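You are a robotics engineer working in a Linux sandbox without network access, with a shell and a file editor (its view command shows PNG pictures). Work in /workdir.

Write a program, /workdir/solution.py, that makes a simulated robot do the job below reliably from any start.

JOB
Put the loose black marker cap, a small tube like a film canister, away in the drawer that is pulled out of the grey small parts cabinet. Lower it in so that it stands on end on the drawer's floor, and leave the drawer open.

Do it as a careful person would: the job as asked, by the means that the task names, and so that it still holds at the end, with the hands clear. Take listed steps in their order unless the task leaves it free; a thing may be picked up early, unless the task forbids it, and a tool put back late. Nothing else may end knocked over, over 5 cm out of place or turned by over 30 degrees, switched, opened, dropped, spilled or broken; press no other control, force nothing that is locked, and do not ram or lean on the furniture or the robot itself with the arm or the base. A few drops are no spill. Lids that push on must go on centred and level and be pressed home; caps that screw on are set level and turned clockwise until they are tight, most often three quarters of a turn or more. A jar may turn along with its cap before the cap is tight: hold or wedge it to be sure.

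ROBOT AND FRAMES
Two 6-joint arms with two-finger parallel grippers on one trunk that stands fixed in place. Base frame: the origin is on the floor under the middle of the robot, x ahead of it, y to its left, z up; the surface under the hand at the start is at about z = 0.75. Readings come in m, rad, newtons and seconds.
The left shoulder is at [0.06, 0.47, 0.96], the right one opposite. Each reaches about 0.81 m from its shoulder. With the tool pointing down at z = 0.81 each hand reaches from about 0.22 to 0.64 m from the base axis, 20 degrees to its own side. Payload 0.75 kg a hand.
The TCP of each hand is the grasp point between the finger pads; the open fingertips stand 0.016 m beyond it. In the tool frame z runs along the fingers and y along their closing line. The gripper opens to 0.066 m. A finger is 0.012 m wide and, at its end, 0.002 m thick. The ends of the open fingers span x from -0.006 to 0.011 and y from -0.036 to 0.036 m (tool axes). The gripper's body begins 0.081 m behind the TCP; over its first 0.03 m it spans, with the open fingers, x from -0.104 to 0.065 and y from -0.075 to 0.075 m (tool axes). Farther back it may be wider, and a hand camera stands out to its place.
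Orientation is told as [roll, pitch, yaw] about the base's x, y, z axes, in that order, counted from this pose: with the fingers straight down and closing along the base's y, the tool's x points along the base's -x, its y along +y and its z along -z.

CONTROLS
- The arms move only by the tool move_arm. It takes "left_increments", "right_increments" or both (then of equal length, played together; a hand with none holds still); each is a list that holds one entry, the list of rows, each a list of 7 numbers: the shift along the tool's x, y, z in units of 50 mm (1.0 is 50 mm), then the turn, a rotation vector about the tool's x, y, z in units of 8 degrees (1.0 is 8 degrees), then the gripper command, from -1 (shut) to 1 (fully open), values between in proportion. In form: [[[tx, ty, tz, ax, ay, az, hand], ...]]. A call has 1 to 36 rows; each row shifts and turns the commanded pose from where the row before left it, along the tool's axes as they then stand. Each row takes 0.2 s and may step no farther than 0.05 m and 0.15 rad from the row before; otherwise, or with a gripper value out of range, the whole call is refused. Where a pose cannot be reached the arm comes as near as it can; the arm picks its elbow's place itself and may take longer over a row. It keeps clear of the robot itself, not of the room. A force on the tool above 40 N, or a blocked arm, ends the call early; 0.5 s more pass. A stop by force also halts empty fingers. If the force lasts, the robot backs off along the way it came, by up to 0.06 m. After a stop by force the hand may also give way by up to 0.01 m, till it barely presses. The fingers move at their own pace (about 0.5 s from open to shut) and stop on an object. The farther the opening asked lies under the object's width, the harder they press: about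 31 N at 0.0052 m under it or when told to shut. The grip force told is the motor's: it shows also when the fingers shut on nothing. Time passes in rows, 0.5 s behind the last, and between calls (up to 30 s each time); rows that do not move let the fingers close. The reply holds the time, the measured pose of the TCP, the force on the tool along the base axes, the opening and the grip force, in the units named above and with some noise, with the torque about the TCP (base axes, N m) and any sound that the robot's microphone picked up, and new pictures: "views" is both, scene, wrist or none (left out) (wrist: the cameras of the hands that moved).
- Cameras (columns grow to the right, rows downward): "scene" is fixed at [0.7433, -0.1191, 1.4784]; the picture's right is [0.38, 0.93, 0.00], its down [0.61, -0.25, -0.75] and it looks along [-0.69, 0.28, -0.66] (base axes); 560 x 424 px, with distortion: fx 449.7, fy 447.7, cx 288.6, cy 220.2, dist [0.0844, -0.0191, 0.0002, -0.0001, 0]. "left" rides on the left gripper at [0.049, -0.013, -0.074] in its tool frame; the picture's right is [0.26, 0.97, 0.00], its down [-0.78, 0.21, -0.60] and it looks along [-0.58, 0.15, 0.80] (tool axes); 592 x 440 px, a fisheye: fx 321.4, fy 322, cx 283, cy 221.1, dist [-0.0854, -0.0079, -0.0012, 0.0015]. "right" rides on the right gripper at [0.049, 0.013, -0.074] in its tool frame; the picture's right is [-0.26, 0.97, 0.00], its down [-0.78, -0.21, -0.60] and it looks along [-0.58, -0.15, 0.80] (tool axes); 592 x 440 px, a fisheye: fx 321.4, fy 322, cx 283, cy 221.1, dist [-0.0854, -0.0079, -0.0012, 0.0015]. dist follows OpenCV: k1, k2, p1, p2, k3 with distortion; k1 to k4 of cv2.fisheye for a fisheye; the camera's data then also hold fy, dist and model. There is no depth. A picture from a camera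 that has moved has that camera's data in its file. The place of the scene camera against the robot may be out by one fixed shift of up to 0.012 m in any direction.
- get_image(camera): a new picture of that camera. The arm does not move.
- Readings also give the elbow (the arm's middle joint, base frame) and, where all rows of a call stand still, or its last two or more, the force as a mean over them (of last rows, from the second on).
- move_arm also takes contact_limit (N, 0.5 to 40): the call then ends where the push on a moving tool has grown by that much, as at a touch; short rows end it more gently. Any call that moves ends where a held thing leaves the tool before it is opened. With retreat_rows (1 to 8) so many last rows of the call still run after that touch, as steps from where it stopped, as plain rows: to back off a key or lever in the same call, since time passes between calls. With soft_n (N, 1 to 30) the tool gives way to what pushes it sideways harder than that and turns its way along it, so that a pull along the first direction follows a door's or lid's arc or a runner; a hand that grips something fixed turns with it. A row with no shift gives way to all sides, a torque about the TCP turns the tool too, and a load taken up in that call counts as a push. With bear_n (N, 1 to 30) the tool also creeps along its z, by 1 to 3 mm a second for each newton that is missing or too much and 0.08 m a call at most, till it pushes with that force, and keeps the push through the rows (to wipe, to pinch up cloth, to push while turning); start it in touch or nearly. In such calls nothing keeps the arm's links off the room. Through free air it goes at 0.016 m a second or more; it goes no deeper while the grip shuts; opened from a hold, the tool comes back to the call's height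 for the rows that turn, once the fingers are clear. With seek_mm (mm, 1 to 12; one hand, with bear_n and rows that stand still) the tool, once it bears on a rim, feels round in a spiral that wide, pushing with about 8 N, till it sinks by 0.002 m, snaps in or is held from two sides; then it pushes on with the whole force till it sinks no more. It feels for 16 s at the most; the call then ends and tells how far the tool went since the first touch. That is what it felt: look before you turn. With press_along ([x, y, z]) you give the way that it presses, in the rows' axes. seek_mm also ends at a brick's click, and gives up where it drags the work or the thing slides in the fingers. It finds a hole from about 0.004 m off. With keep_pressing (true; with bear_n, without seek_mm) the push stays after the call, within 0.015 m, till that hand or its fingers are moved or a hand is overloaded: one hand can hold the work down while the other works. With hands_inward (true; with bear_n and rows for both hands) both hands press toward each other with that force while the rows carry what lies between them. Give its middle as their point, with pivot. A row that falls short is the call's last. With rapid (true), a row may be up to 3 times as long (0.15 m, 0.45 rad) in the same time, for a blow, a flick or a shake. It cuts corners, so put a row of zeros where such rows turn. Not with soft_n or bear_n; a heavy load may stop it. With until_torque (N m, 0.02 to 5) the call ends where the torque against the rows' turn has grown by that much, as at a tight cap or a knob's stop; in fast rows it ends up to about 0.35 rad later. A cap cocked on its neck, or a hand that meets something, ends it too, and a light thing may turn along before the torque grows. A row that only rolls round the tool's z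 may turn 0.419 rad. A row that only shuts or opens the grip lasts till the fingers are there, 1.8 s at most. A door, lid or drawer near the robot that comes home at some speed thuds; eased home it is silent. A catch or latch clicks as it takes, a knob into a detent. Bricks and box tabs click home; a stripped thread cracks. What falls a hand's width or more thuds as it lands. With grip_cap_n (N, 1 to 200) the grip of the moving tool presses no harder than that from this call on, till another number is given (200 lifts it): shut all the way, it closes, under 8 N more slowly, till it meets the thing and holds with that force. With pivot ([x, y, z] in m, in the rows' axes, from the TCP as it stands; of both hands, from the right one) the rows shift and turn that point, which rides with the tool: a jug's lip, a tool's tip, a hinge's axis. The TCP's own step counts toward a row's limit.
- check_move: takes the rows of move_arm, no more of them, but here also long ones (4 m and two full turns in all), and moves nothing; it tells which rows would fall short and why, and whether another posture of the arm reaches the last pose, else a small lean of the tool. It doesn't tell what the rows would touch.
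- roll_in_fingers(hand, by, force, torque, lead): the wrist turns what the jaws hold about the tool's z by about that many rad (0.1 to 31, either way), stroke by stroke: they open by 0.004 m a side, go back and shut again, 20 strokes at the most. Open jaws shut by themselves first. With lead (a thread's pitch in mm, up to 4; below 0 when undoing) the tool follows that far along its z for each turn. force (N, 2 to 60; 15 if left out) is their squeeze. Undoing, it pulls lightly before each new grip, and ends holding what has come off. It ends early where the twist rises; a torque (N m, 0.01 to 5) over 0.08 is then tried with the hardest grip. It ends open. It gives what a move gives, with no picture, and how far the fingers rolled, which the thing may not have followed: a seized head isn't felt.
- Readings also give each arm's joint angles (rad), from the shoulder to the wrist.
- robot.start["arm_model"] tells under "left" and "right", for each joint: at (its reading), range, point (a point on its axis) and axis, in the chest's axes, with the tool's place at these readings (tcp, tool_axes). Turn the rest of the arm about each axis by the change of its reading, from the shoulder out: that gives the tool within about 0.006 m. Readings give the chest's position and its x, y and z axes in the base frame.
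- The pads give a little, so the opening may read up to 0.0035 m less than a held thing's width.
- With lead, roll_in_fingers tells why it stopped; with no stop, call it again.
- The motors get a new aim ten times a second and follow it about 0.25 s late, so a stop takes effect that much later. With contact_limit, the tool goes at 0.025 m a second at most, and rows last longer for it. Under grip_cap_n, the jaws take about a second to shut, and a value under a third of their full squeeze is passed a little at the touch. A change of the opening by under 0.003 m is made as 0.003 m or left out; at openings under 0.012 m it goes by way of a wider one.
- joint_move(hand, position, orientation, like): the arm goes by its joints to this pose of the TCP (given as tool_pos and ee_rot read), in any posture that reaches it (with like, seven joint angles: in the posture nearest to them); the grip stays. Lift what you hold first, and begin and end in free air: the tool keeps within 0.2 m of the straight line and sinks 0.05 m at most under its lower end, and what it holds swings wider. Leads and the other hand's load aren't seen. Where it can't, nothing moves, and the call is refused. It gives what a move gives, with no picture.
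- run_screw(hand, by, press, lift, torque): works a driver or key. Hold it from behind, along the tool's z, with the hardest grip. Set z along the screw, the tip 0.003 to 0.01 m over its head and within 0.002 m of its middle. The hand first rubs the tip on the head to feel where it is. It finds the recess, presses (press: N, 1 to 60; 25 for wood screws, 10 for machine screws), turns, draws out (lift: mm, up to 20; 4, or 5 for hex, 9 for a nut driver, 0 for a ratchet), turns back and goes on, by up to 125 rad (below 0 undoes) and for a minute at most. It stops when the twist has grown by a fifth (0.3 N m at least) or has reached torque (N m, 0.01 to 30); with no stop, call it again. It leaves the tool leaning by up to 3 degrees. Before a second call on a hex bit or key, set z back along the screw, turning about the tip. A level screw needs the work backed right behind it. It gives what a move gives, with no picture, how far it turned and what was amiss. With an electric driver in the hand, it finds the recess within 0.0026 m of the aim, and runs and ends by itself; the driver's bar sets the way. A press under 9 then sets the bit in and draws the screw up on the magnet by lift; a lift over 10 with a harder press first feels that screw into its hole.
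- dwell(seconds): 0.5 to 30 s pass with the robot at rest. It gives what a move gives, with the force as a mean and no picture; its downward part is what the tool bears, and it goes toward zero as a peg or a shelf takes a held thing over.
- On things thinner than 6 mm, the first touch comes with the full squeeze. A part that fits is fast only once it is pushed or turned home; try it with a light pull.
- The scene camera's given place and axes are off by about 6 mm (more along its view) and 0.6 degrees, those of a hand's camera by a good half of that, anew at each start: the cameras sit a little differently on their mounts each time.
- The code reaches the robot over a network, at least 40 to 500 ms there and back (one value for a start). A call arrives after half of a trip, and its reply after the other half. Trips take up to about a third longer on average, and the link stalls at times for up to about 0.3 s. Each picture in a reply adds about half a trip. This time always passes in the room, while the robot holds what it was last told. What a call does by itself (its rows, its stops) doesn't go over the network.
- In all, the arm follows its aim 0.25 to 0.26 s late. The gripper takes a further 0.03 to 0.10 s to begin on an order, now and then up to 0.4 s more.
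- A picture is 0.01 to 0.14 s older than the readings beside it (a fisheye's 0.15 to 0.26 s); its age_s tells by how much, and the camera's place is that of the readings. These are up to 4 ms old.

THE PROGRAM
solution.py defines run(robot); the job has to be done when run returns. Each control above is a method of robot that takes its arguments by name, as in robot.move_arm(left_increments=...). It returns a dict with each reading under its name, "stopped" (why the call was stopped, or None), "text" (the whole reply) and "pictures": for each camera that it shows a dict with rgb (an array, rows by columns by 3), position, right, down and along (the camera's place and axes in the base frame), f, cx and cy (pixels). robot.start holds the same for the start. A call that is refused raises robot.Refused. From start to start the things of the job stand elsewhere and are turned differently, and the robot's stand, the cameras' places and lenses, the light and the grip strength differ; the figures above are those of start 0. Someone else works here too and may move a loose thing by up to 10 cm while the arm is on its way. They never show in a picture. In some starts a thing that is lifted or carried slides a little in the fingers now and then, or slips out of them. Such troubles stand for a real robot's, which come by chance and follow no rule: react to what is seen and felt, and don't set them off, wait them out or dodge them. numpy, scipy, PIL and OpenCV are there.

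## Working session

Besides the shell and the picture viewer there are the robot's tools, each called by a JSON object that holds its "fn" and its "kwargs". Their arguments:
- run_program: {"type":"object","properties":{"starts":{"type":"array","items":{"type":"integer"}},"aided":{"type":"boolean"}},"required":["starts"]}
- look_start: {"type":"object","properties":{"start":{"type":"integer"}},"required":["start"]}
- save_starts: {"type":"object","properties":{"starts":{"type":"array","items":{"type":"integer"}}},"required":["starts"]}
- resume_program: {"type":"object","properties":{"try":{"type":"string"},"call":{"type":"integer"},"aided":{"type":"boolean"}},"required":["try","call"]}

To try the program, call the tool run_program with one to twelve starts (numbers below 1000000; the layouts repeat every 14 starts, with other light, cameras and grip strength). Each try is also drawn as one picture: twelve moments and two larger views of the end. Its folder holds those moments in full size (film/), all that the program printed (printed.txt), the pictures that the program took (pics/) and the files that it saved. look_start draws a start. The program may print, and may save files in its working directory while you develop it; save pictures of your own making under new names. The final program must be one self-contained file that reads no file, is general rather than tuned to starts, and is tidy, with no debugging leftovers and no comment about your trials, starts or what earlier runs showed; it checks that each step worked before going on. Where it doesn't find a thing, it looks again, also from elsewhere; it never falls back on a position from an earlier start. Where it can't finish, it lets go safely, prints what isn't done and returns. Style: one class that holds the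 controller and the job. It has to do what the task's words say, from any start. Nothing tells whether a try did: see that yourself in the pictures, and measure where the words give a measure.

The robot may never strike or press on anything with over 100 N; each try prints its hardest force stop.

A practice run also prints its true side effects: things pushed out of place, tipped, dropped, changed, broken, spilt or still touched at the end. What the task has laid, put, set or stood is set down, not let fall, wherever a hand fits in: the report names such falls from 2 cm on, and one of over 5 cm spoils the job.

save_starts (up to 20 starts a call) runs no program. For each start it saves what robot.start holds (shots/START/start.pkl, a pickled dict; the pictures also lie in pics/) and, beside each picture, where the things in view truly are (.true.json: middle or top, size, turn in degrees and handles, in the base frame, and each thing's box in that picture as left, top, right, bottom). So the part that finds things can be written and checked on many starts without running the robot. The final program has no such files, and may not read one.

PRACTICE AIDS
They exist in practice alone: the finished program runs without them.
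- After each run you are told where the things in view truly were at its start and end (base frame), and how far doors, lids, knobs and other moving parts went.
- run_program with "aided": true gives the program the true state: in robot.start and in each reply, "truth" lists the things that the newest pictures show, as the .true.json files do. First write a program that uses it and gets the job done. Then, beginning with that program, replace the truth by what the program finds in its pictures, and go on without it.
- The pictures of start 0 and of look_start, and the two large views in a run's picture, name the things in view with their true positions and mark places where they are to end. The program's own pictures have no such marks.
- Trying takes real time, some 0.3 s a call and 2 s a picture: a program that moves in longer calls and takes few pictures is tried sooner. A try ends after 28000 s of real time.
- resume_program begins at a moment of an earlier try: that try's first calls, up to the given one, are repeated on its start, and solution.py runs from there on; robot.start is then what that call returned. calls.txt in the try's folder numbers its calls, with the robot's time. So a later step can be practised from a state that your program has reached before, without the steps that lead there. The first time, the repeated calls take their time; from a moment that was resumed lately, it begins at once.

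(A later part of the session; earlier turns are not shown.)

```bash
        """How much of the room that the hand needs at a pose every overview shows taken by a crate."""
        points = into_base(pose, self.hand_body[::12] * (1.25, 1.25, 1))
        coloured = self.shares_seen(points[points[:, 2] < TABLE + 0.25], "coloured")
        return np.sum((np.nansum(coloured, axis=0) > 0.5) & ~np.any(coloured < 0.5, axis=0)) / len(points)

    def on_open_mat(self, spot):
        """Whether the mat is seen all round a spot, well inside the table's edge."""
        points = spot + np.concatenate([ring(0.025, 6), ring(0.05, 10)])
        return np.all(np.any(self.shares_seen(points, "mat") > 0.5, axis=0))

    def effort(self, hand, poses, opening, held=None):
        """How awkward some poses are for an arm; infinite if one is out of reach or not clear."""
        postures = []
        for pose in poses:
            postures.append(self.posture(hand, pose))
            if postures[-1] is None:
                return np.inf
        gap = min(self.clearance(hand, joints, opening, held) for joints in postures)
        if gap < LEAST_CLEARANCE:
            return np.inf
        stretch = max(0, 1.2 - min(joints[ELBOW] for joints in postures))
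        lean = np.arccos(np.clip(-poses[0][1][2, 2], -1, 1))
        return (6 * stretch ** 2 + 2 * lean ** 2 + 0.5 * postures[0][FOREARM_ROLL] ** 2
                + 0.1 * postures[0][WRIST_ROLL] ** 2 + (0.012 / gap) ** 2 + 40 * self.crowding(poses[0]))

    def yaws(self, hand, point, widest):
        """Yaws for the hand at a point, to either side of the way the arm points there."""
        outward = point - self.arms[hand].points[SHOULDER]
        return np.arctan2(outward[1], outward[0]) + np.radians(np.arange(-widest, widest + 1, 20))

    def plan_place(self, hand, held, spots, standing, widest=80):
        """The easiest way to set a held cap down on one of some spots, or None."""
        opening = 2 * CAP_RADIUS + RELEASE_GAP + (CAP_LENGTH - 2 * CAP_RADIUS) * abs(held[1][1, 2])
        best = None
        for spot in spots:
            rise = self.rise_from(spot)
            for yaw in self.yaws(hand, spot, widest):
                pose = resting_pose(held, spot, yaw, standing)
                effort = self.effort(hand, [pose, raised(pose, rise), raised(pose, rise / 2)], opening, held)
                if effort < (np.inf if best is None else best.effort):
                    best = SimpleNamespace(effort=effort, spot=spot, yaw=yaw, standing=standing, rise=rise,
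                                           opening=min(opening, FULL_OPENING))
        return best

    @staticmethod
    def rise_from(spot):
        """How far the cap is held over a spot before it is lowered: in the drawer, clear of the rim."""
        return DRAWER_RIM - DRAWER_FLOOR + 0.02 if spot[2] > TABLE + DRAWER_FLOOR / 2 else 0.025

    def plan_into_drawer(self, hand, held):
        if abs(held[1][2, 2]) < np.cos(np.radians(25)):
            return None
        offsets = np.vstack([np.zeros(3), ring(0.01, 4)]) + [-DRAWER_OUT / 2, 0, DRAWER_FLOOR]
        return self.plan_place(hand, held, into_base(self.cabinet.pose, offsets), True)

    def grasps(self, hand, cap):
        """Ways to take the cap, easiest first; each holds the tool's pose in the cap's frame."""
        centre, in_drawer = cap.pose[0], cap.pose[0][2] > TABLE + DRAWER_FLOOR
        if cap.standing:
            rotations = [hand_rotation(yaw, np.radians(lean)) for yaw in self.yaws(hand, centre, 80)
                         for lean in (0, 5, 10, 15, 20, 30, 40, 50)]
        else:
            heading = np.arctan2(cap.pose[1][1, 2], cap.pose[1][0, 2])
            rotations = [hand_rotation(heading + way * np.pi, np.radians(lean)) for way in (0, 1)
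                         for lean in (-48, -42, -30, -15, 0, 15, 30, 42, 48)]
            rotations += [hand_rotation(heading + way * np.pi, np.radians(lean)) for way in (-0.5, 0.5)
                          for lean in (-20, -10, 0, 10, 20, 35)]
        found = []
        for rotation in rotations:
            pose = centre - rotation @ PAD, rotation
            endwise = abs(rotation[:, 1] @ cap.pose[1][:, 2]) > 0.7
            opening = 2 * CAP_RADIUS + RELEASE_GAP if in_drawer and not endwise else FULL_OPENING
            effort = self.effort(hand, [pose, backed_off(pose, APPROACH), backed_off(pose, APPROACH / 2),
                                        raised(pose, 0.025)], opening)
            if effort < np.inf:
                found.append(SimpleNamespace(hand=hand, effort=effort + endwise, opening=opening,
                                             grip=relative(cap.pose, pose), held=relative(pose, cap.pose)))
        return sorted(found, key=lambda grasp: grasp.effort)

    def plan_direct_grasp(self, cap, drawer_efforts):
        """The easiest grasp from which the same arm can stand the cap in the drawer, or None."""
        best = None
        for hand in HANDS if cap.standing else ():
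            for grasp in self.grasps(hand, cap):
                key = hand, round(grasp.held[1][2, 2], 4)
                if key not in drawer_efforts:
                    place = self.plan_into_drawer(hand, grasp.held)
                    drawer_efforts[key] = np.inf if place is None else place.effort
                grasp.effort += drawer_efforts[key]
                if grasp.effort < (np.inf if best is None else best.effort):
                    best = grasp
        return best

    def plan_grasp(self, cap):
        """A grasp that leads into the drawer or else to a better place on the mat; None if there is none."""
        direct = self.plan_direct_grasp(cap, {})
        if direct is not None:
            direct.direct = True
            return direct
        grasps = [grasp for hand in HANDS for grasp in self.grasps(hand, cap)]
        for grasp in grasps:
            grasp.direct = False
            grasp.effort += 0 if self.can_stand(grasp.held) else 10
        return min(grasps, key=lambda grasp: grasp.effort, default=None)

    @staticmethod
    def can_stand(held):
        """Whether the hand keeps off the table when a cap held like this is stood on it."""
        return abs(held[1][2, 2]) > np.cos(np.radians(56))

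    def plan_onto_mat(self, hand):
        """Where to set the held cap down on the mat so that it is easy to go on from there, or None."""
        standing = self.can_stand(self.held)
        here = self.true_pose(hand)[0]
        drawer_efforts, plans = {}, []
        for x, y in itertools.product(np.arange(0.29, 0.5, 0.04), np.arange(-0.28, 0.29, 0.04)):
            spot = np.array([x, y, TABLE])
            if self.over_drawer(spot, 0.05) or not self.on_open_mat(spot):
                continue
            plan = self.plan_place(hand, self.held, [spot], standing, widest=120)
            if plan is not None:
                plan.effort += 2 * np.linalg.norm((spot - here)[:2])
                plans.append(plan)
        for plan in plans:
            cap = SimpleNamespace(pose=(plan.spot + Z * CAP_LENGTH / 2, np.eye(3)), standing=True)
            onward = self.plan_direct_grasp(cap, drawer_efforts) if standing else None
            plan.effort += 20 if onward is None else onward.effort
        return min(plans, key=lambda plan: plan.effort, default=None)

    def plan_look(self, hand, point, distance):
        """A pose from which a hand's camera looks steeply down on a point, or None."""
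        options = []
        for lean, yaw, extra in itertools.product((0, 10, 20, 35, 50), self.yaws(hand, point, 60), (0, 0.06)):
            rotation = hand_rotation(yaw, np.radians(lean))
            pose = point - rotation @ (np.array([-0.15, 0, 1]) * (distance + extra)), rotation
            joints = self.posture(hand, pose)
            if joints is not None and self.clearance(hand, joints, FULL_OPENING) > 0.03:
                options.append((self.effort(hand, [pose], FULL_OPENING) + 0.02 * lean + 10 * extra, pose))
        return min(options, key=lambda option: option[0], default=(None, None))[1]

    def posture_above(self, hand, pose, height):
        """Joint angles for a pose lifted to a height, drawn toward the shoulder as far as needed."""
        inward = unit((self.arms[hand].points[SHOULDER] - pose[0]) * (1, 1, 0))
        pose = raised(pose, max(0, height - pose[0][2]))
        postures = (self.posture(hand, (pose[0] + inward * pull, pose[1])) for pull in np.arange(0, 0.25, 0.015))
        return next((joints for joints in postures if joints is not None), None)

    def travel(self, hand, goal):
        """Go to a true pose through free air, by the lowest route that is clear."""
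        start, last = self.true_pose(hand), self.posture(hand, goal)
        if last is None:
            raise RuntimeError(f"the {hand} arm cannot reach its goal")
        first = self.read_joints(hand)
        opening, held = self.reading[f"{hand}_grip_width"], self.held if hand == self.holder else None
        needed = min(0.015, *(self.clearance(hand, joints, opening, held) - 0.003 for joints in (first, last)))
        far = np.linalg.norm((goal[0] - start[0])[:2]) > 0.15
        heights = [max(start[0][2], goal[0][2]), TABLE + 0.23, TABLE + 0.33]
        routes = [] if far and held is None else [[]]
        for height in heights[2 if far and held is None else 0:]:
            routes.append([self.posture_above(hand, pose, height) for pose in (start, goal)])
            routes.append([self.posture(hand, backed_off(start, APPROACH))] + routes[-1])
        for route in routes:
            stops = [first] + [joints for joints in route if joints is not None] + [last]
            legs = [(a, b) for a, b in zip(stops, stops[1:]) if np.abs(b - a).max() > 1e-3]
            if all(self.clearance(hand, joints, opening, held) >= max(needed, 0.002) for a, b in legs
                   for joints in np.linspace(a, b, int(np.abs(b - a).max() / 0.02) + 2)[1:]):
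                break
        else:
            raise RuntimeError(f"there is no clear route for the {hand} hand")
        for _, end in legs:
            begin = self.read_joints(hand)
            seconds = np.max(np.abs(end - begin) / (0.3, 0.3, 0.3, 0.5, 0.5, 0.6))
            self.follow(hand, lambda share: begin + share * (end - begin), seconds)
            self.check_grip(hand)
E
cat > my/p5_job.py <<'E'

    # ---------------------------------------------------------------- the job

    def park(self, hand):
        """Raise a hand to its own side, out of the other's way."""
        place = np.array([0.3, 0.85 * self.arms[hand].points[SHOULDER][1], TABLE + 0.36])
        if np.linalg.norm(self.true_pose(hand)[0] - place) > 0.05:
            self.travel(hand, (place, FINGERS_DOWN))
        if hand != self.holder and self.arms[hand].opening < FULL_OPENING:
            self.set_fingers(hand, FULL_OPENING)

    def take_turn(self, hand):
        """Give one arm the room to work in."""
        self.park(HANDS[1 - HANDS.index(hand)])

    def views_around(self):
        """Yield pictures: first from where the cameras are, then from lookouts over the table."""
        yield [self.look(name) for name in ("scene",) + HANDS]
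        for x, y, lean in ((0.28, 0.1, 0), (0.36, 0.15, 15), (0.22, 0.1, -15), (0.28, 0.3, 0), (0.3, 0.0, 15)):
            for hand, side in zip(HANDS, (1, -1)):
                for yaw in (0, -0.6 * side):
                    pose = np.array([x, side * y, TABLE + 0.31]), hand_rotation(yaw, np.radians(lean))
                    if self.posture(hand, pose) is not None:
                        self.take_turn(hand)
                        self.travel(hand, pose)
                        yield [self.look(hand), self.look("scene")]
                        break

    def find_cabinet(self):
        for views in self.views_around():
            self.overviews += views
            fits = [(self.search_cabinet(view), view) for view in views]
            fits = [(fit, view) for fit, view in fits if fit is not None and fit.quality > 0.68 and fit.met > 85]
            if fits:
                self.cabinet, view = max(fits, key=lambda pair: pair[0].met * pair[0].quality)
                self.bias[view.name] = view.bias = self.cabinet.bias
                return
        raise RuntimeError("the open drawer was not found")

    def survey_drawer(self, hand):
        """Measure the drawer from close by with a hand's own camera."""
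        self.take_turn(hand)
        for distance, offset in ((0.15, 0), (0.2, 0.03), (0.22, -0.03)):
            middle = into_base(self.cabinet.pose, [-DRAWER_OUT / 2 - 0.02, offset, DRAWER_RIM])
            pose = self.plan_look(hand, middle, distance)
            if pose is None:
                continue
            self.travel(hand, pose)
            view = self.look(hand)
            if self.track_cabinet(view, 0.02, 1.0):
                self.surveyor = hand
                return
            fit = self.search_cabinet(view)
            if fit is not None and fit.quality > 0.75:
                self.cabinet = fit
        raise RuntimeError(f"the {hand} camera did not make out the drawer")

    def track_cabinet(self, view, spread, bias_share):
        """Bring the cabinet's place and the hand's bias up to date from a view, if it bears them out."""
        fit = self.fit_cabinet(view, self.cabinet.pose, self.cabinet.side, [spread, spread, 0, 0, 0, 0.02],
                               bias_share, 36)
        if fit is None or fit.quality < 0.7 or fit.strain > 6:
            return False
        self.cabinet, self.bias[view.name] = fit, fit.bias
        return True

    def find_cap(self):
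        for views in self.views_around():
            fits = [fit for view in views for fit in self.search_cap(view)[:1] if fit.quality > 0.85]
            if fits:
                return max(fits, key=lambda fit: fit.score + 0.001 * np.ptp(fit.pixels, axis=0).max())
        raise RuntimeError("the cap was not found")

    def inspect_cap(self, hand, point):
        """Look down on the cap from close by; None if it is not in sight there."""
        self.take_turn(hand)
        pose = self.plan_look(hand, point, 0.14)
        if pose is None:
            return None
        self.travel(hand, pose)
        if self.arms[hand].opening < FULL_OPENING:
            self.set_fingers(hand, FULL_OPENING)
        fits = self.search_cap(self.look(hand))
        if not fits:
            return None
        self.bias[hand] = fits[0].bias
        return fits[0]

    def nearest_hand(self, point):
        return min(HANDS, key=lambda hand: np.linalg.norm(point - self.arms[hand].points[SHOULDER]))

    def is_stowed(self, cap):
        return cap.standing and self.over_drawer(cap.pose[0]) and cap.pose[0][2] > TABLE + DRAWER_FLOOR

    def fetch(self):
        """Find the cap and pick it up, unless it already stands in the drawer; True if it does."""
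        cap, self.cap = self.cap or self.find_cap(), None
        for _ in range(4):
            if self.is_stowed(cap) and cap.camera in HANDS and np.ptp(cap.pixels, axis=0).max() > 20:
                return True
            grasp = None if self.is_stowed(cap) else self.plan_grasp(cap)
            hand = self.nearest_hand(cap.pose[0]) if grasp is None else grasp.hand
            if grasp is not None and grasp.direct and self.surveyor != hand:
                self.survey_drawer(hand)
            seen = self.inspect_cap(hand, cap.pose[0])
            if seen is None:
                if grasp is None:
                    raise RuntimeError("the cap is out of reach")
                cap = self.find_cap()
                continue
            cap = seen
            grasp = None if self.is_stowed(cap) else self.plan_grasp(cap)
            if grasp is not None and grasp.hand == hand:
                self.pick(cap, grasp)
                return False
        raise RuntimeError("no way to take the cap was found")

    def pick(self, cap, grasp):
        """Close in on the cap, looking at each step, then grip it and lift it."""
        hand = grasp.hand
        self.travel(hand, backed_off(compose(cap.pose, grasp.grip), APPROACH))
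        if grasp.opening < FULL_OPENING:
            self.set_fingers(hand, grasp.opening)
        for distance in (0.05, 0.025, 0, 0, 0, 0):
            view = self.look(hand)
            fit = self.fit_cap(view, cap.pose, 30)
            if fit is None or np.linalg.norm(fit.pose[0] - cap.pose[0]) > 0.02:
                self.move(hand, backed_off(compose(cap.pose, grasp.grip), APPROACH))
                raise RuntimeError("the cap is no longer where it was")
            cap, self.bias[hand] = fit, fit.bias
            miss = into_frame(self.true_pose(hand), cap.pose[0]) - PAD
            if np.all(np.abs(miss) < (0.0015, 0.002, 0.002)):
                break
            self.settle(hand, backed_off(compose(cap.pose, grasp.grip), distance), 0.003 if distance else 0.0015)
        self.set_fingers(hand, 0)
        centre, axes = relative(self.true_pose(hand), cap.pose)
        self.holder, self.held = hand, (centre * (1, 0, 1), self.squared(axes[:, 2]))
        self.check_grip(hand)
        self.move(hand, raised(self.true_pose(hand), self.rise_from(cap.pose[0])), 0.04)
        self.check_held(hand)

    @staticmethod
    def squared(axis):
        """The axes of a cap in the tool's frame once the fingers have squared it, from its axis before."""
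        if abs(axis[1]) > 0.7:
            return turn(X * np.pi / 2)
        axis = unit(axis * (1, 0, 1))
        return np.stack([np.cross(Y, axis), Y, axis], axis=1)

    def check_grip(self, hand):
        """Raise an error if a hand that should hold the cap has shut on nothing."""
        if hand == self.holder and self.reading[f"{hand}_grip_width"] < CAP_RADIUS:
            self.holder = self.held = None
            raise RuntimeError("the cap is not in the fingers")

    def check_held(self, hand):
        """Look at how the cap sits in the fingers now, and return the view."""
        view = self.look(hand)
        self.check_grip(hand)
        fit = self.fit_held_cap(view)
        if fit is not None:
            self.held = fit.pose
        return view

    def deliver(self):
        """Set the held cap down: in the drawer if this arm can, else on the mat."""
        hand = self.holder
        plan = self.plan_into_drawer(hand, self.held) or self.plan_onto_mat(hand)
        if plan is None:
            raise RuntimeError("there is no place to set the cap down")
        self.put_down(hand, plan)
        self.cap = self.inspect_cap(hand, plan.spot + Z * CAP_LENGTH / 2)

    def put_down(self, hand, plan):
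        """Carry the cap over a planned spot, lower it till it rests there, let go and draw back."""
        in_drawer = plan.spot[2] > TABLE + DRAWER_FLOOR / 2
        spot_in_cabinet = into_frame(self.cabinet.pose, plan.spot)

        def over_spot(height):
            spot = into_base(self.cabinet.pose, spot_in_cabinet) if in_drawer else plan.spot
            return raised(resting_pose(self.held, spot, plan.yaw, plan.standing), height)

        self.travel(hand, over_spot(plan.rise))
        view = self.check_held(hand)
        if in_drawer and not self.track_cabinet(view, 0.006, 0.4):
            self.survey_drawer(hand)
            self.travel(hand, over_spot(plan.rise))
        self.settle(hand, over_spot(plan.rise), 0.003)
        for height in (0.04, 0.01) if in_drawer else (0.01,):
            self.settle(hand, over_spot(height), 0.003, 0.04)
            self.check_held(hand)
        self.touch_down(hand, over_spot(0))
        self.set_fingers(hand, plan.opening)
        self.holder = self.held = None
        self.move(hand, raised(self.true_pose(hand), max(plan.rise, 0.05)), 0.04)

    def touch_down(self, hand, resting):
        """Lower the hand in short steps till the cap's footing holds it up."""
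        held_up = 0
        for _ in range(14):
            before = self.true_pose(hand)[0][2]
            self.move(hand, raised(resting, before - 0.004 - resting[0][2]), 0.015, pressing=True)
            self.check_grip(hand)
            height = self.true_pose(hand)[0][2]
            held_up = held_up + 1 if before - height < 0.001 else 0
            if held_up == 2:
                return
        raise RuntimeError("the cap did not come to rest")

    def back_off(self):
        """After a step has failed, bring low hands up into free air, opening those that are empty."""
        for hand in HANDS:
            pose = self.true_pose(hand)
            in_drawer = self.over_drawer(pose[0]) and pose[0][2] > TABLE + DRAWER_FLOOR
            if hand != self.holder and self.arms[hand].opening == 0:
                self.set_fingers(hand, 2 * CAP_RADIUS + RELEASE_GAP)
            rise = (TABLE + DRAWER_RIM + 0.05 if in_drawer else TABLE + 0.08) - pose[0][2]
            if rise > 0.01:
                self.move(hand, raised(pose, rise), 0.04)

    def run(self):
        done, trouble = False, None
        for _ in range(16):
            try:
                if trouble is not None:
                    trouble = None
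                    self.back_off()
                if self.cabinet is None:
                    self.find_cabinet()
                if self.surveyor is None:
                    self.survey_drawer(self.nearest_hand(self.cabinet.pose[0]))
                if self.holder is not None:
                    self.deliver()
                elif self.fetch():
                    done = True
                    break
            except (RuntimeError, self.robot.Refused) as error:
                trouble = error
                print(f"Trying again: {error}")
        for hand in HANDS:
            self.park(hand)
        print("The cap stands in the open drawer." if done else f"Not done: {trouble}")


def run(robot):
    CapStower(robot).run()
E
cat > my/dev.py <<'E'


# ---- dev hooks
import pickle, time, functools, traceback, zlib
np.set_printoptions(precision=4, suppress=True, linewidth=200)
LOG = []
def _truth(self):
    for t in self.reading.get('truth', []) or []:
        if t['name'] == 'marker cap': return f" TRUE {t['centre']} tilt {t['tilt']}"
    return ''
def _f(v, k=1e3): return '[' + ' '.join(f'{x*k:.1f}' for x in v) + ']'
def _wrap(name, after=None, before=False):
    f = getattr(CapStower, name)
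    def g(self, *a, **k):
        if before: print(f"{self.reading['time']:.0f} > {name}", *[x for x in a if isinstance(x, str)])
        t = time.process_time(); r = f(self, *a, **k)
        if after:
            s = after(self, r, *a, **k)
            if s: print(f"{self.reading['time']:.0f}   {name}: {s} ({time.process_time()-t:.1f}s)")
        return r
    setattr(CapStower, name, g)
def _fit(r): return 'None' if r is None else f"q{r.quality:.2f} n{r.met} s{r.strain:.1f} at{_f(r.pose[0])} rot{_f(turn_vector(r.pose[1]),57.3)} dz{r.bias[2]*1e3:.1f} tw{_f(r.bias[3:],57.3)}"
def _look(self, v, name):
    rd = {k: x for k, x in self.reading.items() if k not in ('pictures', 'text')}
    pic = dict(self.reading['pictures'][name]); pic['rgb'] = cv2.imencode('.png', pic['rgb'])[1]
    LOG.append(('look', name, rd, pic, dict(bias={k: b.copy() for k, b in self.bias.items()}, mount={h: m and SimpleNamespace(bias=m.bias, quality=m.quality) for h, m in self.mount_error.items()}, cabinet=self.cabinet, held=self.held, holder=self.holder)))
    return f"#{sum(l[0]=='look' for l in LOG)-1} {name}" + (f" w{self.reading[name+'_grip_width']}" if name in HANDS else '') + _truth(self)
_wrap('look', _look)
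_follow = CapStower.follow
def follow(self, hand, joints_at, seconds, pressing=False):
    arm = self.arms[hand]; sag, drag, q0 = arm.sag.copy(), arm.drag.copy(), self.read_joints(hand)
    _follow(self, hand, joints_at, seconds, pressing)
    q, g = self.read_joints(hand), joints_at(1.0)
    LOG.append(('move', hand, q0, joints_at(.97), g, q, sag, drag, seconds, pressing))
    print(f"{self.reading['time']:.0f}     {'press' if pressing else 'move'} {hand} at{_f(self.true_pose(hand)[0])} err{_f(self.forward(hand,q)[0][0]-self.forward(hand,g)[0][0])} q{_f(q,1)} F{self.reading[hand+'_ft_force']} w{self.reading[hand+'_grip_width']}" + (' SOUND ' + str([l for l in self.reading['text'].split(chr(10)) if 'hear' in l or 'sound' in l]) if 'hear' in self.reading['text'] or 'sound' in self.reading['text'] else ''))
CapStower.follow = follow
_wrap('search_cabinet', lambda s, r, v: v.name + ' ' + _fit(r))
_wrap('track_cabinet', lambda s, r, *a: f"{r} " + _fit(s.cabinet))
_wrap('search_cap', lambda s, r, v: v.name + ' ' + (f"{'S' if r[0].standing else 'L'} " + _fit(r[0]) + ' others ' + ' '.join(f"{'S' if k.standing else 'L'}{k.score:.2f}" for k in r[1:4]) if r else 'none'))
_wrap('fit_cap', lambda s, r, v, p, search: _fit(r) + ('' if r is None else ' miss' + _f(into_frame(adjusted(s.read_pose(v.name), r.bias), r.pose[0]) - PAD)) if search > 10 else '')
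_wrap('fit_held_cap', lambda s, r, v: 'None' if r is None else f"q{r.quality:.2f} n{r.met} s{r.strain:.1f} c{_f(r.pose[0])} axis{_f(r.pose[1][:,2],57.3)} world{_f(compose(s.true_pose(v.name), r.pose)[0])} {_f(compose(s.true_pose(v.name), r.pose)[1][:,2],57.3)}")
_wrap('plan_grasp', lambda s, r, c: 'None' if r is None else f"{r.hand} e{r.effort:.2f} direct {r.direct} toolz{_f(compose(c.pose, r.grip)[1][:,2],1e2)} x{_f(compose(c.pose, r.grip)[1][:,0],1e2)}")
_wrap('plan_onto_mat', lambda s, r, h: 'None' if r is None else f"e{r.effort:.2f} {r.spot} yaw {np.degrees(r.yaw):.0f} standing {r.standing}")
_wrap('put_down', lambda s, r, h, p: f"e{p.effort:.2f} {p.spot} yaw {np.degrees(p.yaw):.0f} standing {p.standing}", True)
_wrap('touch_down', lambda s, r, h, p: f"ended {(s.true_pose(h)[0][2]-p[0][2])*1e3:.1f} mm over expected" + _truth(s))
_wrap('set_fingers', lambda s, r, h, o: f"{h} {o:.3f} -> {s.reading[h+'_grip_width']} {s.reading[h+'_finger_force']}N at{_f(s.true_pose(h)[0])}" + _truth(s))
for n in ('pick', 'survey_drawer', 'inspect_cap', 'find_cap', 'back_off'): _wrap(n, None, True)
def run(robot):
    S = CapStower(robot)
    try:
        if 'scenario' in globals(): scenario(S)
        S.run()
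    except Exception: traceback.print_exc(file=__import__('sys').stdout)
    finally:
        pickle.dump(({k: v for k, v in robot.start.items() if k != 'pictures'}, LOG), open('log.pkl', 'wb'))
E
cat > my/build.py <<'E'
import sys
parts=['p1_geom','p2_vision','p3_motion','p4_plan','p5_job']+sys.argv[1:]
open('/workdir/solution.py','w').write(''.join(open(f'/workdir/my/{p}.py').read() for p in parts))
E
sed -i "s/'p3_motion.py')/'p3_motion.py','p4_plan.py','p5_job.py')/" my/core.py
cat > my/t_plan.py <<'E'
import sys,time; sys.path.insert(0,'my')
from core import *; from cam import load,truth
np.set_printoptions(precision=3,suppress=True,linewidth=200)
def setup(s):
    st=load(s); S=CapStower(SimpleNamespace(start=st)); T={}
    for c in('scene','left','right'): T.update(truth(s,c))
    ce=T['upper right parts drawer']['centre']; org=np.array([ce[0]+.039,ce[1],.75]); cap=np.array(T['marker cap']['centre'])
    S.overviews=[S.make_view(c,st['pictures'][c]) for c in('scene','left','right')]
    S.cabinet=SimpleNamespace(pose=(org,np.eye(3)),side=1)
    return S,cap
def desc(R): return f'lean{np.degrees(np.arccos(-R[2,2])):.0f} yaw{np.degrees(np.arctan2(-R[0,1],R[1,1])):.0f}'
if __name__=='__main__':
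  for s in eval(sys.argv[1]):
    S,c=setup(s); cap=SimpleNamespace(pose=(c,np.eye(3)),standing=True); t=time.time(); o=f'{s:2} '
    for _ in range(3):
        g=S.plan_grasp(cap)
        if g is None: o+='NONE'; break
        o+=f'{g.hand} e{g.effort:.1f} {desc(compose(cap.pose,g.grip)[1])} '; S.held=g.held
        p=S.plan_into_drawer(g.hand,g.held) or S.plan_onto_mat(g.hand)
        if p is None: o+='NOPLACE'; break
        P=resting_pose(g.held,p.spot,p.yaw,True); q=S.posture(g.hand,P)
        o+=f'-> {p.spot} {desc(P[1])} clr{S.clearance(g.hand,q,p.opening,g.held)*1e3:.0f} | '
        if g.direct: break
        cap=SimpleNamespace(pose=(p.spot+Z*.023,np.eye(3)),standing=True)
    print(o,f'{time.time()-t:.1f}s')
E
python3 my/t_plan.py "range(14)"
```

```text
 0 left e1.5 lean15 yaw-60 -> [0.345 0.187 0.845] lean15 yaw-85 clr14 |  1.4s
 1 right e0.2 lean15 yaw45 -> [0.29 0.   0.75] lean15 yaw64 clr48 | left e0.4 lean0 yaw-64 -> [0.434 0.176 0.845] lean0 yaw2 clr23 |  37.6s
 2 left e1.1 lean10 yaw-59 -> [0.345 0.196 0.845] lean10 yaw-4 clr18 |  1.8s
 3 right e5.0 lean20 yaw37 -> [0.395 0.034 0.845] lean20 yaw76 clr6 |  0.7s
 4 right e0.6 lean30 yaw40 -> [0.37 0.   0.75] lean30 yaw57 clr61 | left e1.0 lean10 yaw-57 -> [0.528 0.176 0.845] lean10 yaw-12 clr17 |  38.1s
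 5 right e1.0 lean10 yaw37 -> [ 0.345 -0.007  0.845] lean10 yaw98 clr16 |  1.5s
 6 right e3.0 lean20 yaw68 -> [0.316 0.066 0.845] lean20 yaw84 clr9 |  0.7s
 7 right e0.0 lean0 yaw25 -> [ 0.29 -0.04  0.75] lean0 yaw22 clr29 | left e0.7 lean5 yaw-86 -> [0.402 0.126 0.845] lean5 yaw-5 clr21 |  30.3s
 8 right e0.0 lean0 yaw28 -> [ 0.29 -0.08  0.75] lean0 yaw19 clr41 | left e1.1 lean10 yaw-67 -> [0.345 0.124 0.845] lean10 yaw-91 clr19 |  26.5s
 9 right e0.0 lean5 yaw42 -> [ 0.29 -0.04  0.75] lean5 yaw102 clr51 | left e0.6 lean5 yaw-46 -> [0.43  0.126 0.845] lean5 yaw-3 clr22 |  31.1s
10 left e0.6 lean5 yaw-57 -> [0.345 0.234 0.845] lean5 yaw0 clr23 |  2.3s
11 right e0.1 lean10 yaw39 -> [ 0.29 -0.04  0.75] lean10 yaw62 clr52 | left e0.8 lean10 yaw-66 -> [0.468 0.126 0.845] lean10 yaw-0 clr19 |  33.6s
12 right e0.0 lean0 yaw24 -> [ 0.33 -0.04  0.75] lean0 yaw118 clr27 | left e1.2 lean5 yaw-62 -> [0.418 0.126 0.845] lean5 yaw-4 clr21 |  22.1s
13 right e0.0 lean0 yaw27 -> [ 0.29 -0.08  0.75] lean0 yaw39 clr46 | left e1.1 lean10 yaw-67 -> [0.365 0.136 0.845] lean10 yaw-88 clr18 |  27.3s
```

```bash
cd /workdir && ls my && wc -l my/p*.py my/dev.py my/build.py && cat my/build.py my/core.py && cat my/p1_geom.py
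```

```text
boxfit.py
build.py
cam.py
core.py
dev.py
fitdims.py
fric.py
kin.py
m0.png
m12.png
m16.png
m4.png
m8.png
montage.py
p1_geom.py
p2_vision.py
p3_motion.py
p4_plan.py
p5_job.py
t_cab.py
t_fing.py
t_plan.py
t_top.py
tri.py
truths.py
z.png
  253 my/p1_geom.py
  276 my/p2_vision.py
  130 my/p3_motion.py
  218 my/p4_plan.py
  246 my/p5_job.py
   55 my/dev.py
    3 my/build.py
 1181 total
import sys
parts=['p1_geom','p2_vision','p3_motion','p4_plan','p5_job']+sys.argv[1:]
open('/workdir/solution.py','w').write(''.join(open(f'/workdir/my/{p}.py').read() for p in parts))
import os
_d=os.path.dirname(__file__)
exec(''.join(open(f'{_d}/{n}').read() for n in ('p1_geom.py','p2_vision.py','p3_motion.py','p4_plan.py','p5_job.py')))
"""Stand the loose marker cap on end in the open drawer of the small parts cabinet.

The cap and the cabinet are found by fitting their outlines to the pictures. The hand
cameras also show how far each hand lies from its readings, and the joints' friction is
made up for in every move. Where one arm cannot reach both the cap and the drawer, the cap
is stood on the mat between them and the other arm takes it from there.

A pose is a pair (position, rotation matrix). Lengths are in m, angles in rad.
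"""
import itertools
from types import SimpleNamespace

import cv2
import numpy as np
from scipy.ndimage import map_coordinates, maximum_filter
from scipy.spatial.transform import Rotation

HANDS = ("left", "right")
X, Y, Z = np.eye(3)
IDENTITY = (np.zeros(3), np.eye(3))
FINGERS_DOWN = np.diag([-1.0, 1.0, -1.0])
TABLE = 0.75

CAP_RADIUS, CAP_LENGTH = 0.009, 0.046

# The cabinet's frame: on the table under its front face, on the open drawer's middle line,
# with x pointing into the cabinet.
CABINET_DEPTH, CABINET_HEIGHT = 0.2, 0.175
CABINET_NEAR_SIDE, CABINET_FAR_SIDE = 0.076, 0.224
DRAWER_OUT, DRAWER_HALF_WIDTH, DRAWER_WALL = 0.1305, 0.069, 0.002
DRAWER_UNDERSIDE, DRAWER_FLOOR, DRAWER_RIM = 0.0923, 0.0945, 0.168
TAB_LENGTH, TAB_HALF_WIDTH, TAB_HEIGHT = 0.0217, 0.025, 0.137

# One finger in the tool's frame, with y counted outward from its gripping face.
FINGER_HULL = np.array([
    [0.009, 0.0, 0.016], [-0.001, 0.0, 0.016], [0.009, 0.002, 0.016], [-0.001, 0.002, 0.016],
    [0.026, 0.008, -0.042], [0.028, 0.025, -0.044], [0.024, 0.007, -0.075], [0.024, 0.028, -0.075],
    [-0.029, 0.007, -0.054], [-0.029, 0.027, -0.054], [-0.029, 0.007, -0.075], [-0.029, 0.028, -0.075]])
FINGER_OUTLINE = np.array([
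    [0.0148, 0.0158, -0.0166], [0.0086, 0.0037, 0.0134], [0.0067, 0.0, 0.0158],
    [-0.0016, 0.0, 0.0158], [-0.0201, 0.0050, -0.0371]])
FULL_OPENING = 0.066
PAD = np.array([0.003, 0.0, 0.011])
HAND_BOXES = np.array([
    [[-0.036, -0.075, -0.105], [0.036, 0.075, -0.075]],     # rail
    [[0.036, -0.025, -0.095], [0.063, 0.025, -0.068]],      # camera
    [[-0.104, -0.030, -0.150], [-0.036, 0.030, -0.100]],    # bracket
    [[-0.035, -0.035, -0.235], [0.035, 0.035, -0.105]]])    # wrist

SHOULDER, ELBOW, FOREARM_ROLL, WRIST, WRIST_ROLL = 1, 2, 3, 4, 5
LEAST_ELBOW_BEND = 0.8      # on a straighter arm the joints' friction reads as a large force
WRIST_REACH, HAND_LENGTH = 0.585, 0.2
LEAST_CLEARANCE = 0.006
APPROACH = 0.09
RELEASE_GAP = 0.02


def turn(vector):
    """The rotation matrix of a rotation vector."""
    return cv2.Rodrigues(np.asarray(vector, float))[0]


def turn_vector(matrix):
    return Rotation.from_matrix(matrix).as_rotvec()


def unit(vector):
    return vector / (np.linalg.norm(vector, axis=-1, keepdims=True) + 1e-12)


def into_base(pose, points):
    return pose[0] + np.asarray(points) @ pose[1].T


def into_frame(pose, points):
    return (np.asarray(points) - pose[0]) @ pose[1]


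def compose(outer, inner):
    return into_base(outer, inner[0]), outer[1] @ inner[1]


def relative(outer, pose):
    return into_frame(outer, pose[0]), outer[1].T @ pose[1]


def raised(pose, height):
    return pose[0] + Z * height, pose[1]


def backed_off(pose, distance):
    return pose[0] - pose[1][:, 2] * distance, pose[1]


def hand_rotation(yaw, lean):
    """The tool's axes with the fingers leaning from straight down toward the direction of yaw."""
    return turn(Z * yaw) @ turn(-Y * lean) @ FINGERS_DOWN


def adjusted(pose, change):
    """A pose shifted along the base axes and turned about its own by the six numbers given."""
    return pose[0] + change[:3], pose[1] @ turn(change[3:6])


def project(view, camera, points):
    """The pixels of points, for a view's lens at the given camera pose."""
    local = into_frame(camera, points)
    k = view.dist
    if view.fisheye:
        across = np.hypot(local[..., 0], local[..., 1]) + 1e-12
        angle = np.minimum(np.arctan2(across, local[..., 2]), 1.5)
        bent = angle * np.polyval([k[3], k[2], k[1], k[0], 1], angle ** 2)
        flat = local[..., :2] * (bent / across)[..., None]
    else:
        x, y = np.moveaxis(local[..., :2] / np.maximum(local[..., 2:], 1e-3), -1, 0)
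        r2 = np.minimum(x * x + y * y, 1.5)
        gain = np.polyval([k[4], k[1], k[0], 1], r2)
        flat = np.stack([x * gain + 2 * k[2] * x * y + k[3] * (r2 + 2 * x * x),
                         y * gain + 2 * k[3] * x * y + k[2] * (r2 + 2 * y * y)], axis=-1)
    return flat * view.focal + view.centre


def point_at_height(view, camera, pixel, height):
    """Where a pixel's ray comes down to a height, or None if it does not."""
    flat = ((np.asarray(pixel, float) - view.centre) / view.focal).reshape(1, 1, 2)
    undistort = cv2.fisheye.undistortPoints if view.fisheye else cv2.undistortPoints
    ray = camera[1] @ unit(np.append(undistort(flat, np.eye(3), view.dist).ravel(), 1))
    if ray[2] > -0.15:
        return None
    return camera[0] + ray * (height - camera[0][2]) / ray[2]


def sample(image, pixels, outside=0.0):
    return map_coordinates(image, [pixels[..., 1], pixels[..., 0]], output=np.float32, order=1, cval=outside)


def line_samples(start, end, bright, count):
    """Rows of (point, tangent, direction of the brighter side) along an edge."""
    start, end = np.asarray(start, float), np.asarray(end, float)
    points = start + np.linspace(0.08, 0.92, count)[:, None] * (end - start)
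    return np.stack(np.broadcast_arrays(points, unit(end - start), unit(np.asarray(bright, float))), axis=1)


def cap_outline(eye):
    """Samples of the cap's silhouette from an eye, in the cap's frame (z along its axis)."""
    radial = ring(1.0, 40)
    wall_seen = radial @ eye > CAP_RADIUS
    parts = []
    for end in (-Z, Z):
        rim = radial[wall_seen != (end @ eye > CAP_LENGTH / 2)]
        parts.append(np.stack([CAP_RADIUS * rim + end * CAP_LENGTH / 2, np.cross(Z, rim), rim + end], axis=1))
    distance = np.hypot(eye[0], eye[1])
    if distance > 1.5 * CAP_RADIUS:
        count = int(5 + 12 * distance / np.linalg.norm(eye))
        for sign in (-1, 1):
            out = turn(Z * (np.arctan2(eye[1], eye[0]) + sign * np.arccos(CAP_RADIUS / distance))) @ X
            parts.append(line_samples(CAP_RADIUS * out - Z * CAP_LENGTH / 2,
                                      CAP_RADIUS * out + Z * CAP_LENGTH / 2, out, count))
    return np.concatenate(parts)


def cabinet_box(side):
    """The low and high corner of the cabinet's body, which lies to one side of the drawer."""
    low, high = sorted((-side * CABINET_NEAR_SIDE, side * CABINET_FAR_SIDE))
    return np.array([[0, low, 0], [CABINET_DEPTH, high, CABINET_HEIGHT]])


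def hidden_by(box, points, eye):
    """Which points a box hides from an eye."""
    with np.errstate(divide="ignore", invalid="ignore"):
        near, far = ((corner - points) / (eye - points) for corner in (box[0] + 5e-4, box[1] - 5e-4))
    enter, leave = np.minimum(near, far).max(axis=1), np.maximum(near, far).min(axis=1)
    return (enter < leave) & (leave > 0)


def cabinet_outline(eye, side):
    """Samples of the drawer's silhouette and of the edges of the cabinet's top."""
    body = cabinet_box(side)
    drawer = np.array([[-DRAWER_OUT, -DRAWER_HALF_WIDTH, DRAWER_UNDERSIDE], [0, DRAWER_HALF_WIDTH, DRAWER_RIM]])
    tab = np.array([[-DRAWER_OUT - TAB_LENGTH, -TAB_HALF_WIDTH, TAB_HEIGHT - 0.004],
                    [-DRAWER_OUT, TAB_HALF_WIDTH, TAB_HEIGHT]])
    parts = []
    for box, spacing in ((drawer, 0.005), (tab, 0.005), (body, 0.01)):
        faces = [(axis, end) for axis in range(3) for end in (0, 1)]
        seen = {face: (eye[face[0]] - box[face[1], face[0]]) * (face[1] - 0.5) > 0 for face in faces}
        for first, second in itertools.combinations(faces, 2):
            if box is body:
                wanted = second == (2, 1) and first[0] != 2
            else:
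                wanted = first[0] != second[0] and first != (0, 1) and seen[first] != seen[second]
            if wanted:
                ends = box.copy()
                for axis, end in (first, second):
                    ends[:, axis] = box[end, axis]
                inward = (box.mean(axis=0) - ends.mean(axis=0)) * ((1, 1, 0) if box is body else 1)
                count = int(np.linalg.norm(ends[1] - ends[0]) / spacing)
                parts.append(line_samples(*ends, inward, count))
    samples = np.concatenate(parts)
    hidden = [hidden_by(box, samples[:, 0], eye) for box in (body, drawer, tab)]
    return samples[~np.any(hidden, axis=0)]


def both_fingers(points, opening):
    """Points of one finger, placed on each of the two."""
    return [(points + Y * opening / 2) * (1, side, 1) for side in (-1, 1)]


def finger_outline(opening):
    """Samples of the fingertips' silhouettes, in the tool's frame."""
    parts = []
    for corners in both_fingers(FINGER_OUTLINE, opening):
        for first, last, count in ((0, 1, 14), (2, 3, 8), (3, 4, 14)):
            outward = (corners[first] + corners[last]) / 2 - corners.mean(axis=0)
            parts.append(line_samples(corners[first], corners[last], outward, count))
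    return np.concatenate(parts)


def wire(corners, count):
    """Points along all the lines between some corners."""
    return np.concatenate([np.linspace(a, b, count) for a, b in itertools.combinations(corners, 2)])


def shell(box, spacing):
    """Points on the surface of a box."""
    lines = [np.linspace(low, high, int((high - low) / spacing) + 2) for low, high in box.T]
    points = np.stack(np.meshgrid(*lines), axis=-1).reshape(-1, 3)
    return points[np.any(np.isclose(points, box[0]) | np.isclose(points, box[1]), axis=1)]


def ring(radius, count=12):
    angles = np.linspace(0, 2 * np.pi, count, endpoint=False)
    return radius * np.stack([np.cos(angles), np.sin(angles), 0 * angles], axis=1)


def cabinet_obstacles(side):
    """Boxes to keep off: the body, what may stand on it, and the drawer's walls and tab."""
    body = cabinet_box(side)
    front, edge, inner = -DRAWER_OUT, DRAWER_HALF_WIDTH, DRAWER_HALF_WIDTH - DRAWER_WALL
    return np.array([
        body, body + [[0.07, 0, 0], [0, 0, 0.075]],
        [[front, -edge, DRAWER_UNDERSIDE], [front + DRAWER_WALL, edge, DRAWER_RIM]],
        [[front, -edge, DRAWER_UNDERSIDE], [0, -inner, DRAWER_RIM]],
        [[front, inner, DRAWER_UNDERSIDE], [0, edge, DRAWER_RIM]],
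        [[front - TAB_LENGTH, -TAB_HALF_WIDTH, TAB_HEIGHT - 0.006], [front, TAB_HALF_WIDTH, TAB_HEIGHT]]])


def resting_pose(held, spot, yaw, standing):
    """The tool's pose at which a held cap stands, or lies, on a spot."""
    axis = FINGERS_DOWN @ held[1][:, 2]
    wanted = Z * np.sign(axis[2]) if standing else unit(axis * (1, 1, 0))
    levelling = unit(np.cross(axis, wanted)) * np.arccos(np.clip(axis @ wanted, -1, 1))
    rotation = turn(Z * yaw) @ turn(levelling) @ FINGERS_DOWN
    return spot + Z * (CAP_LENGTH / 2 if standing else CAP_RADIUS) - rotation @ held[0], rotation
```

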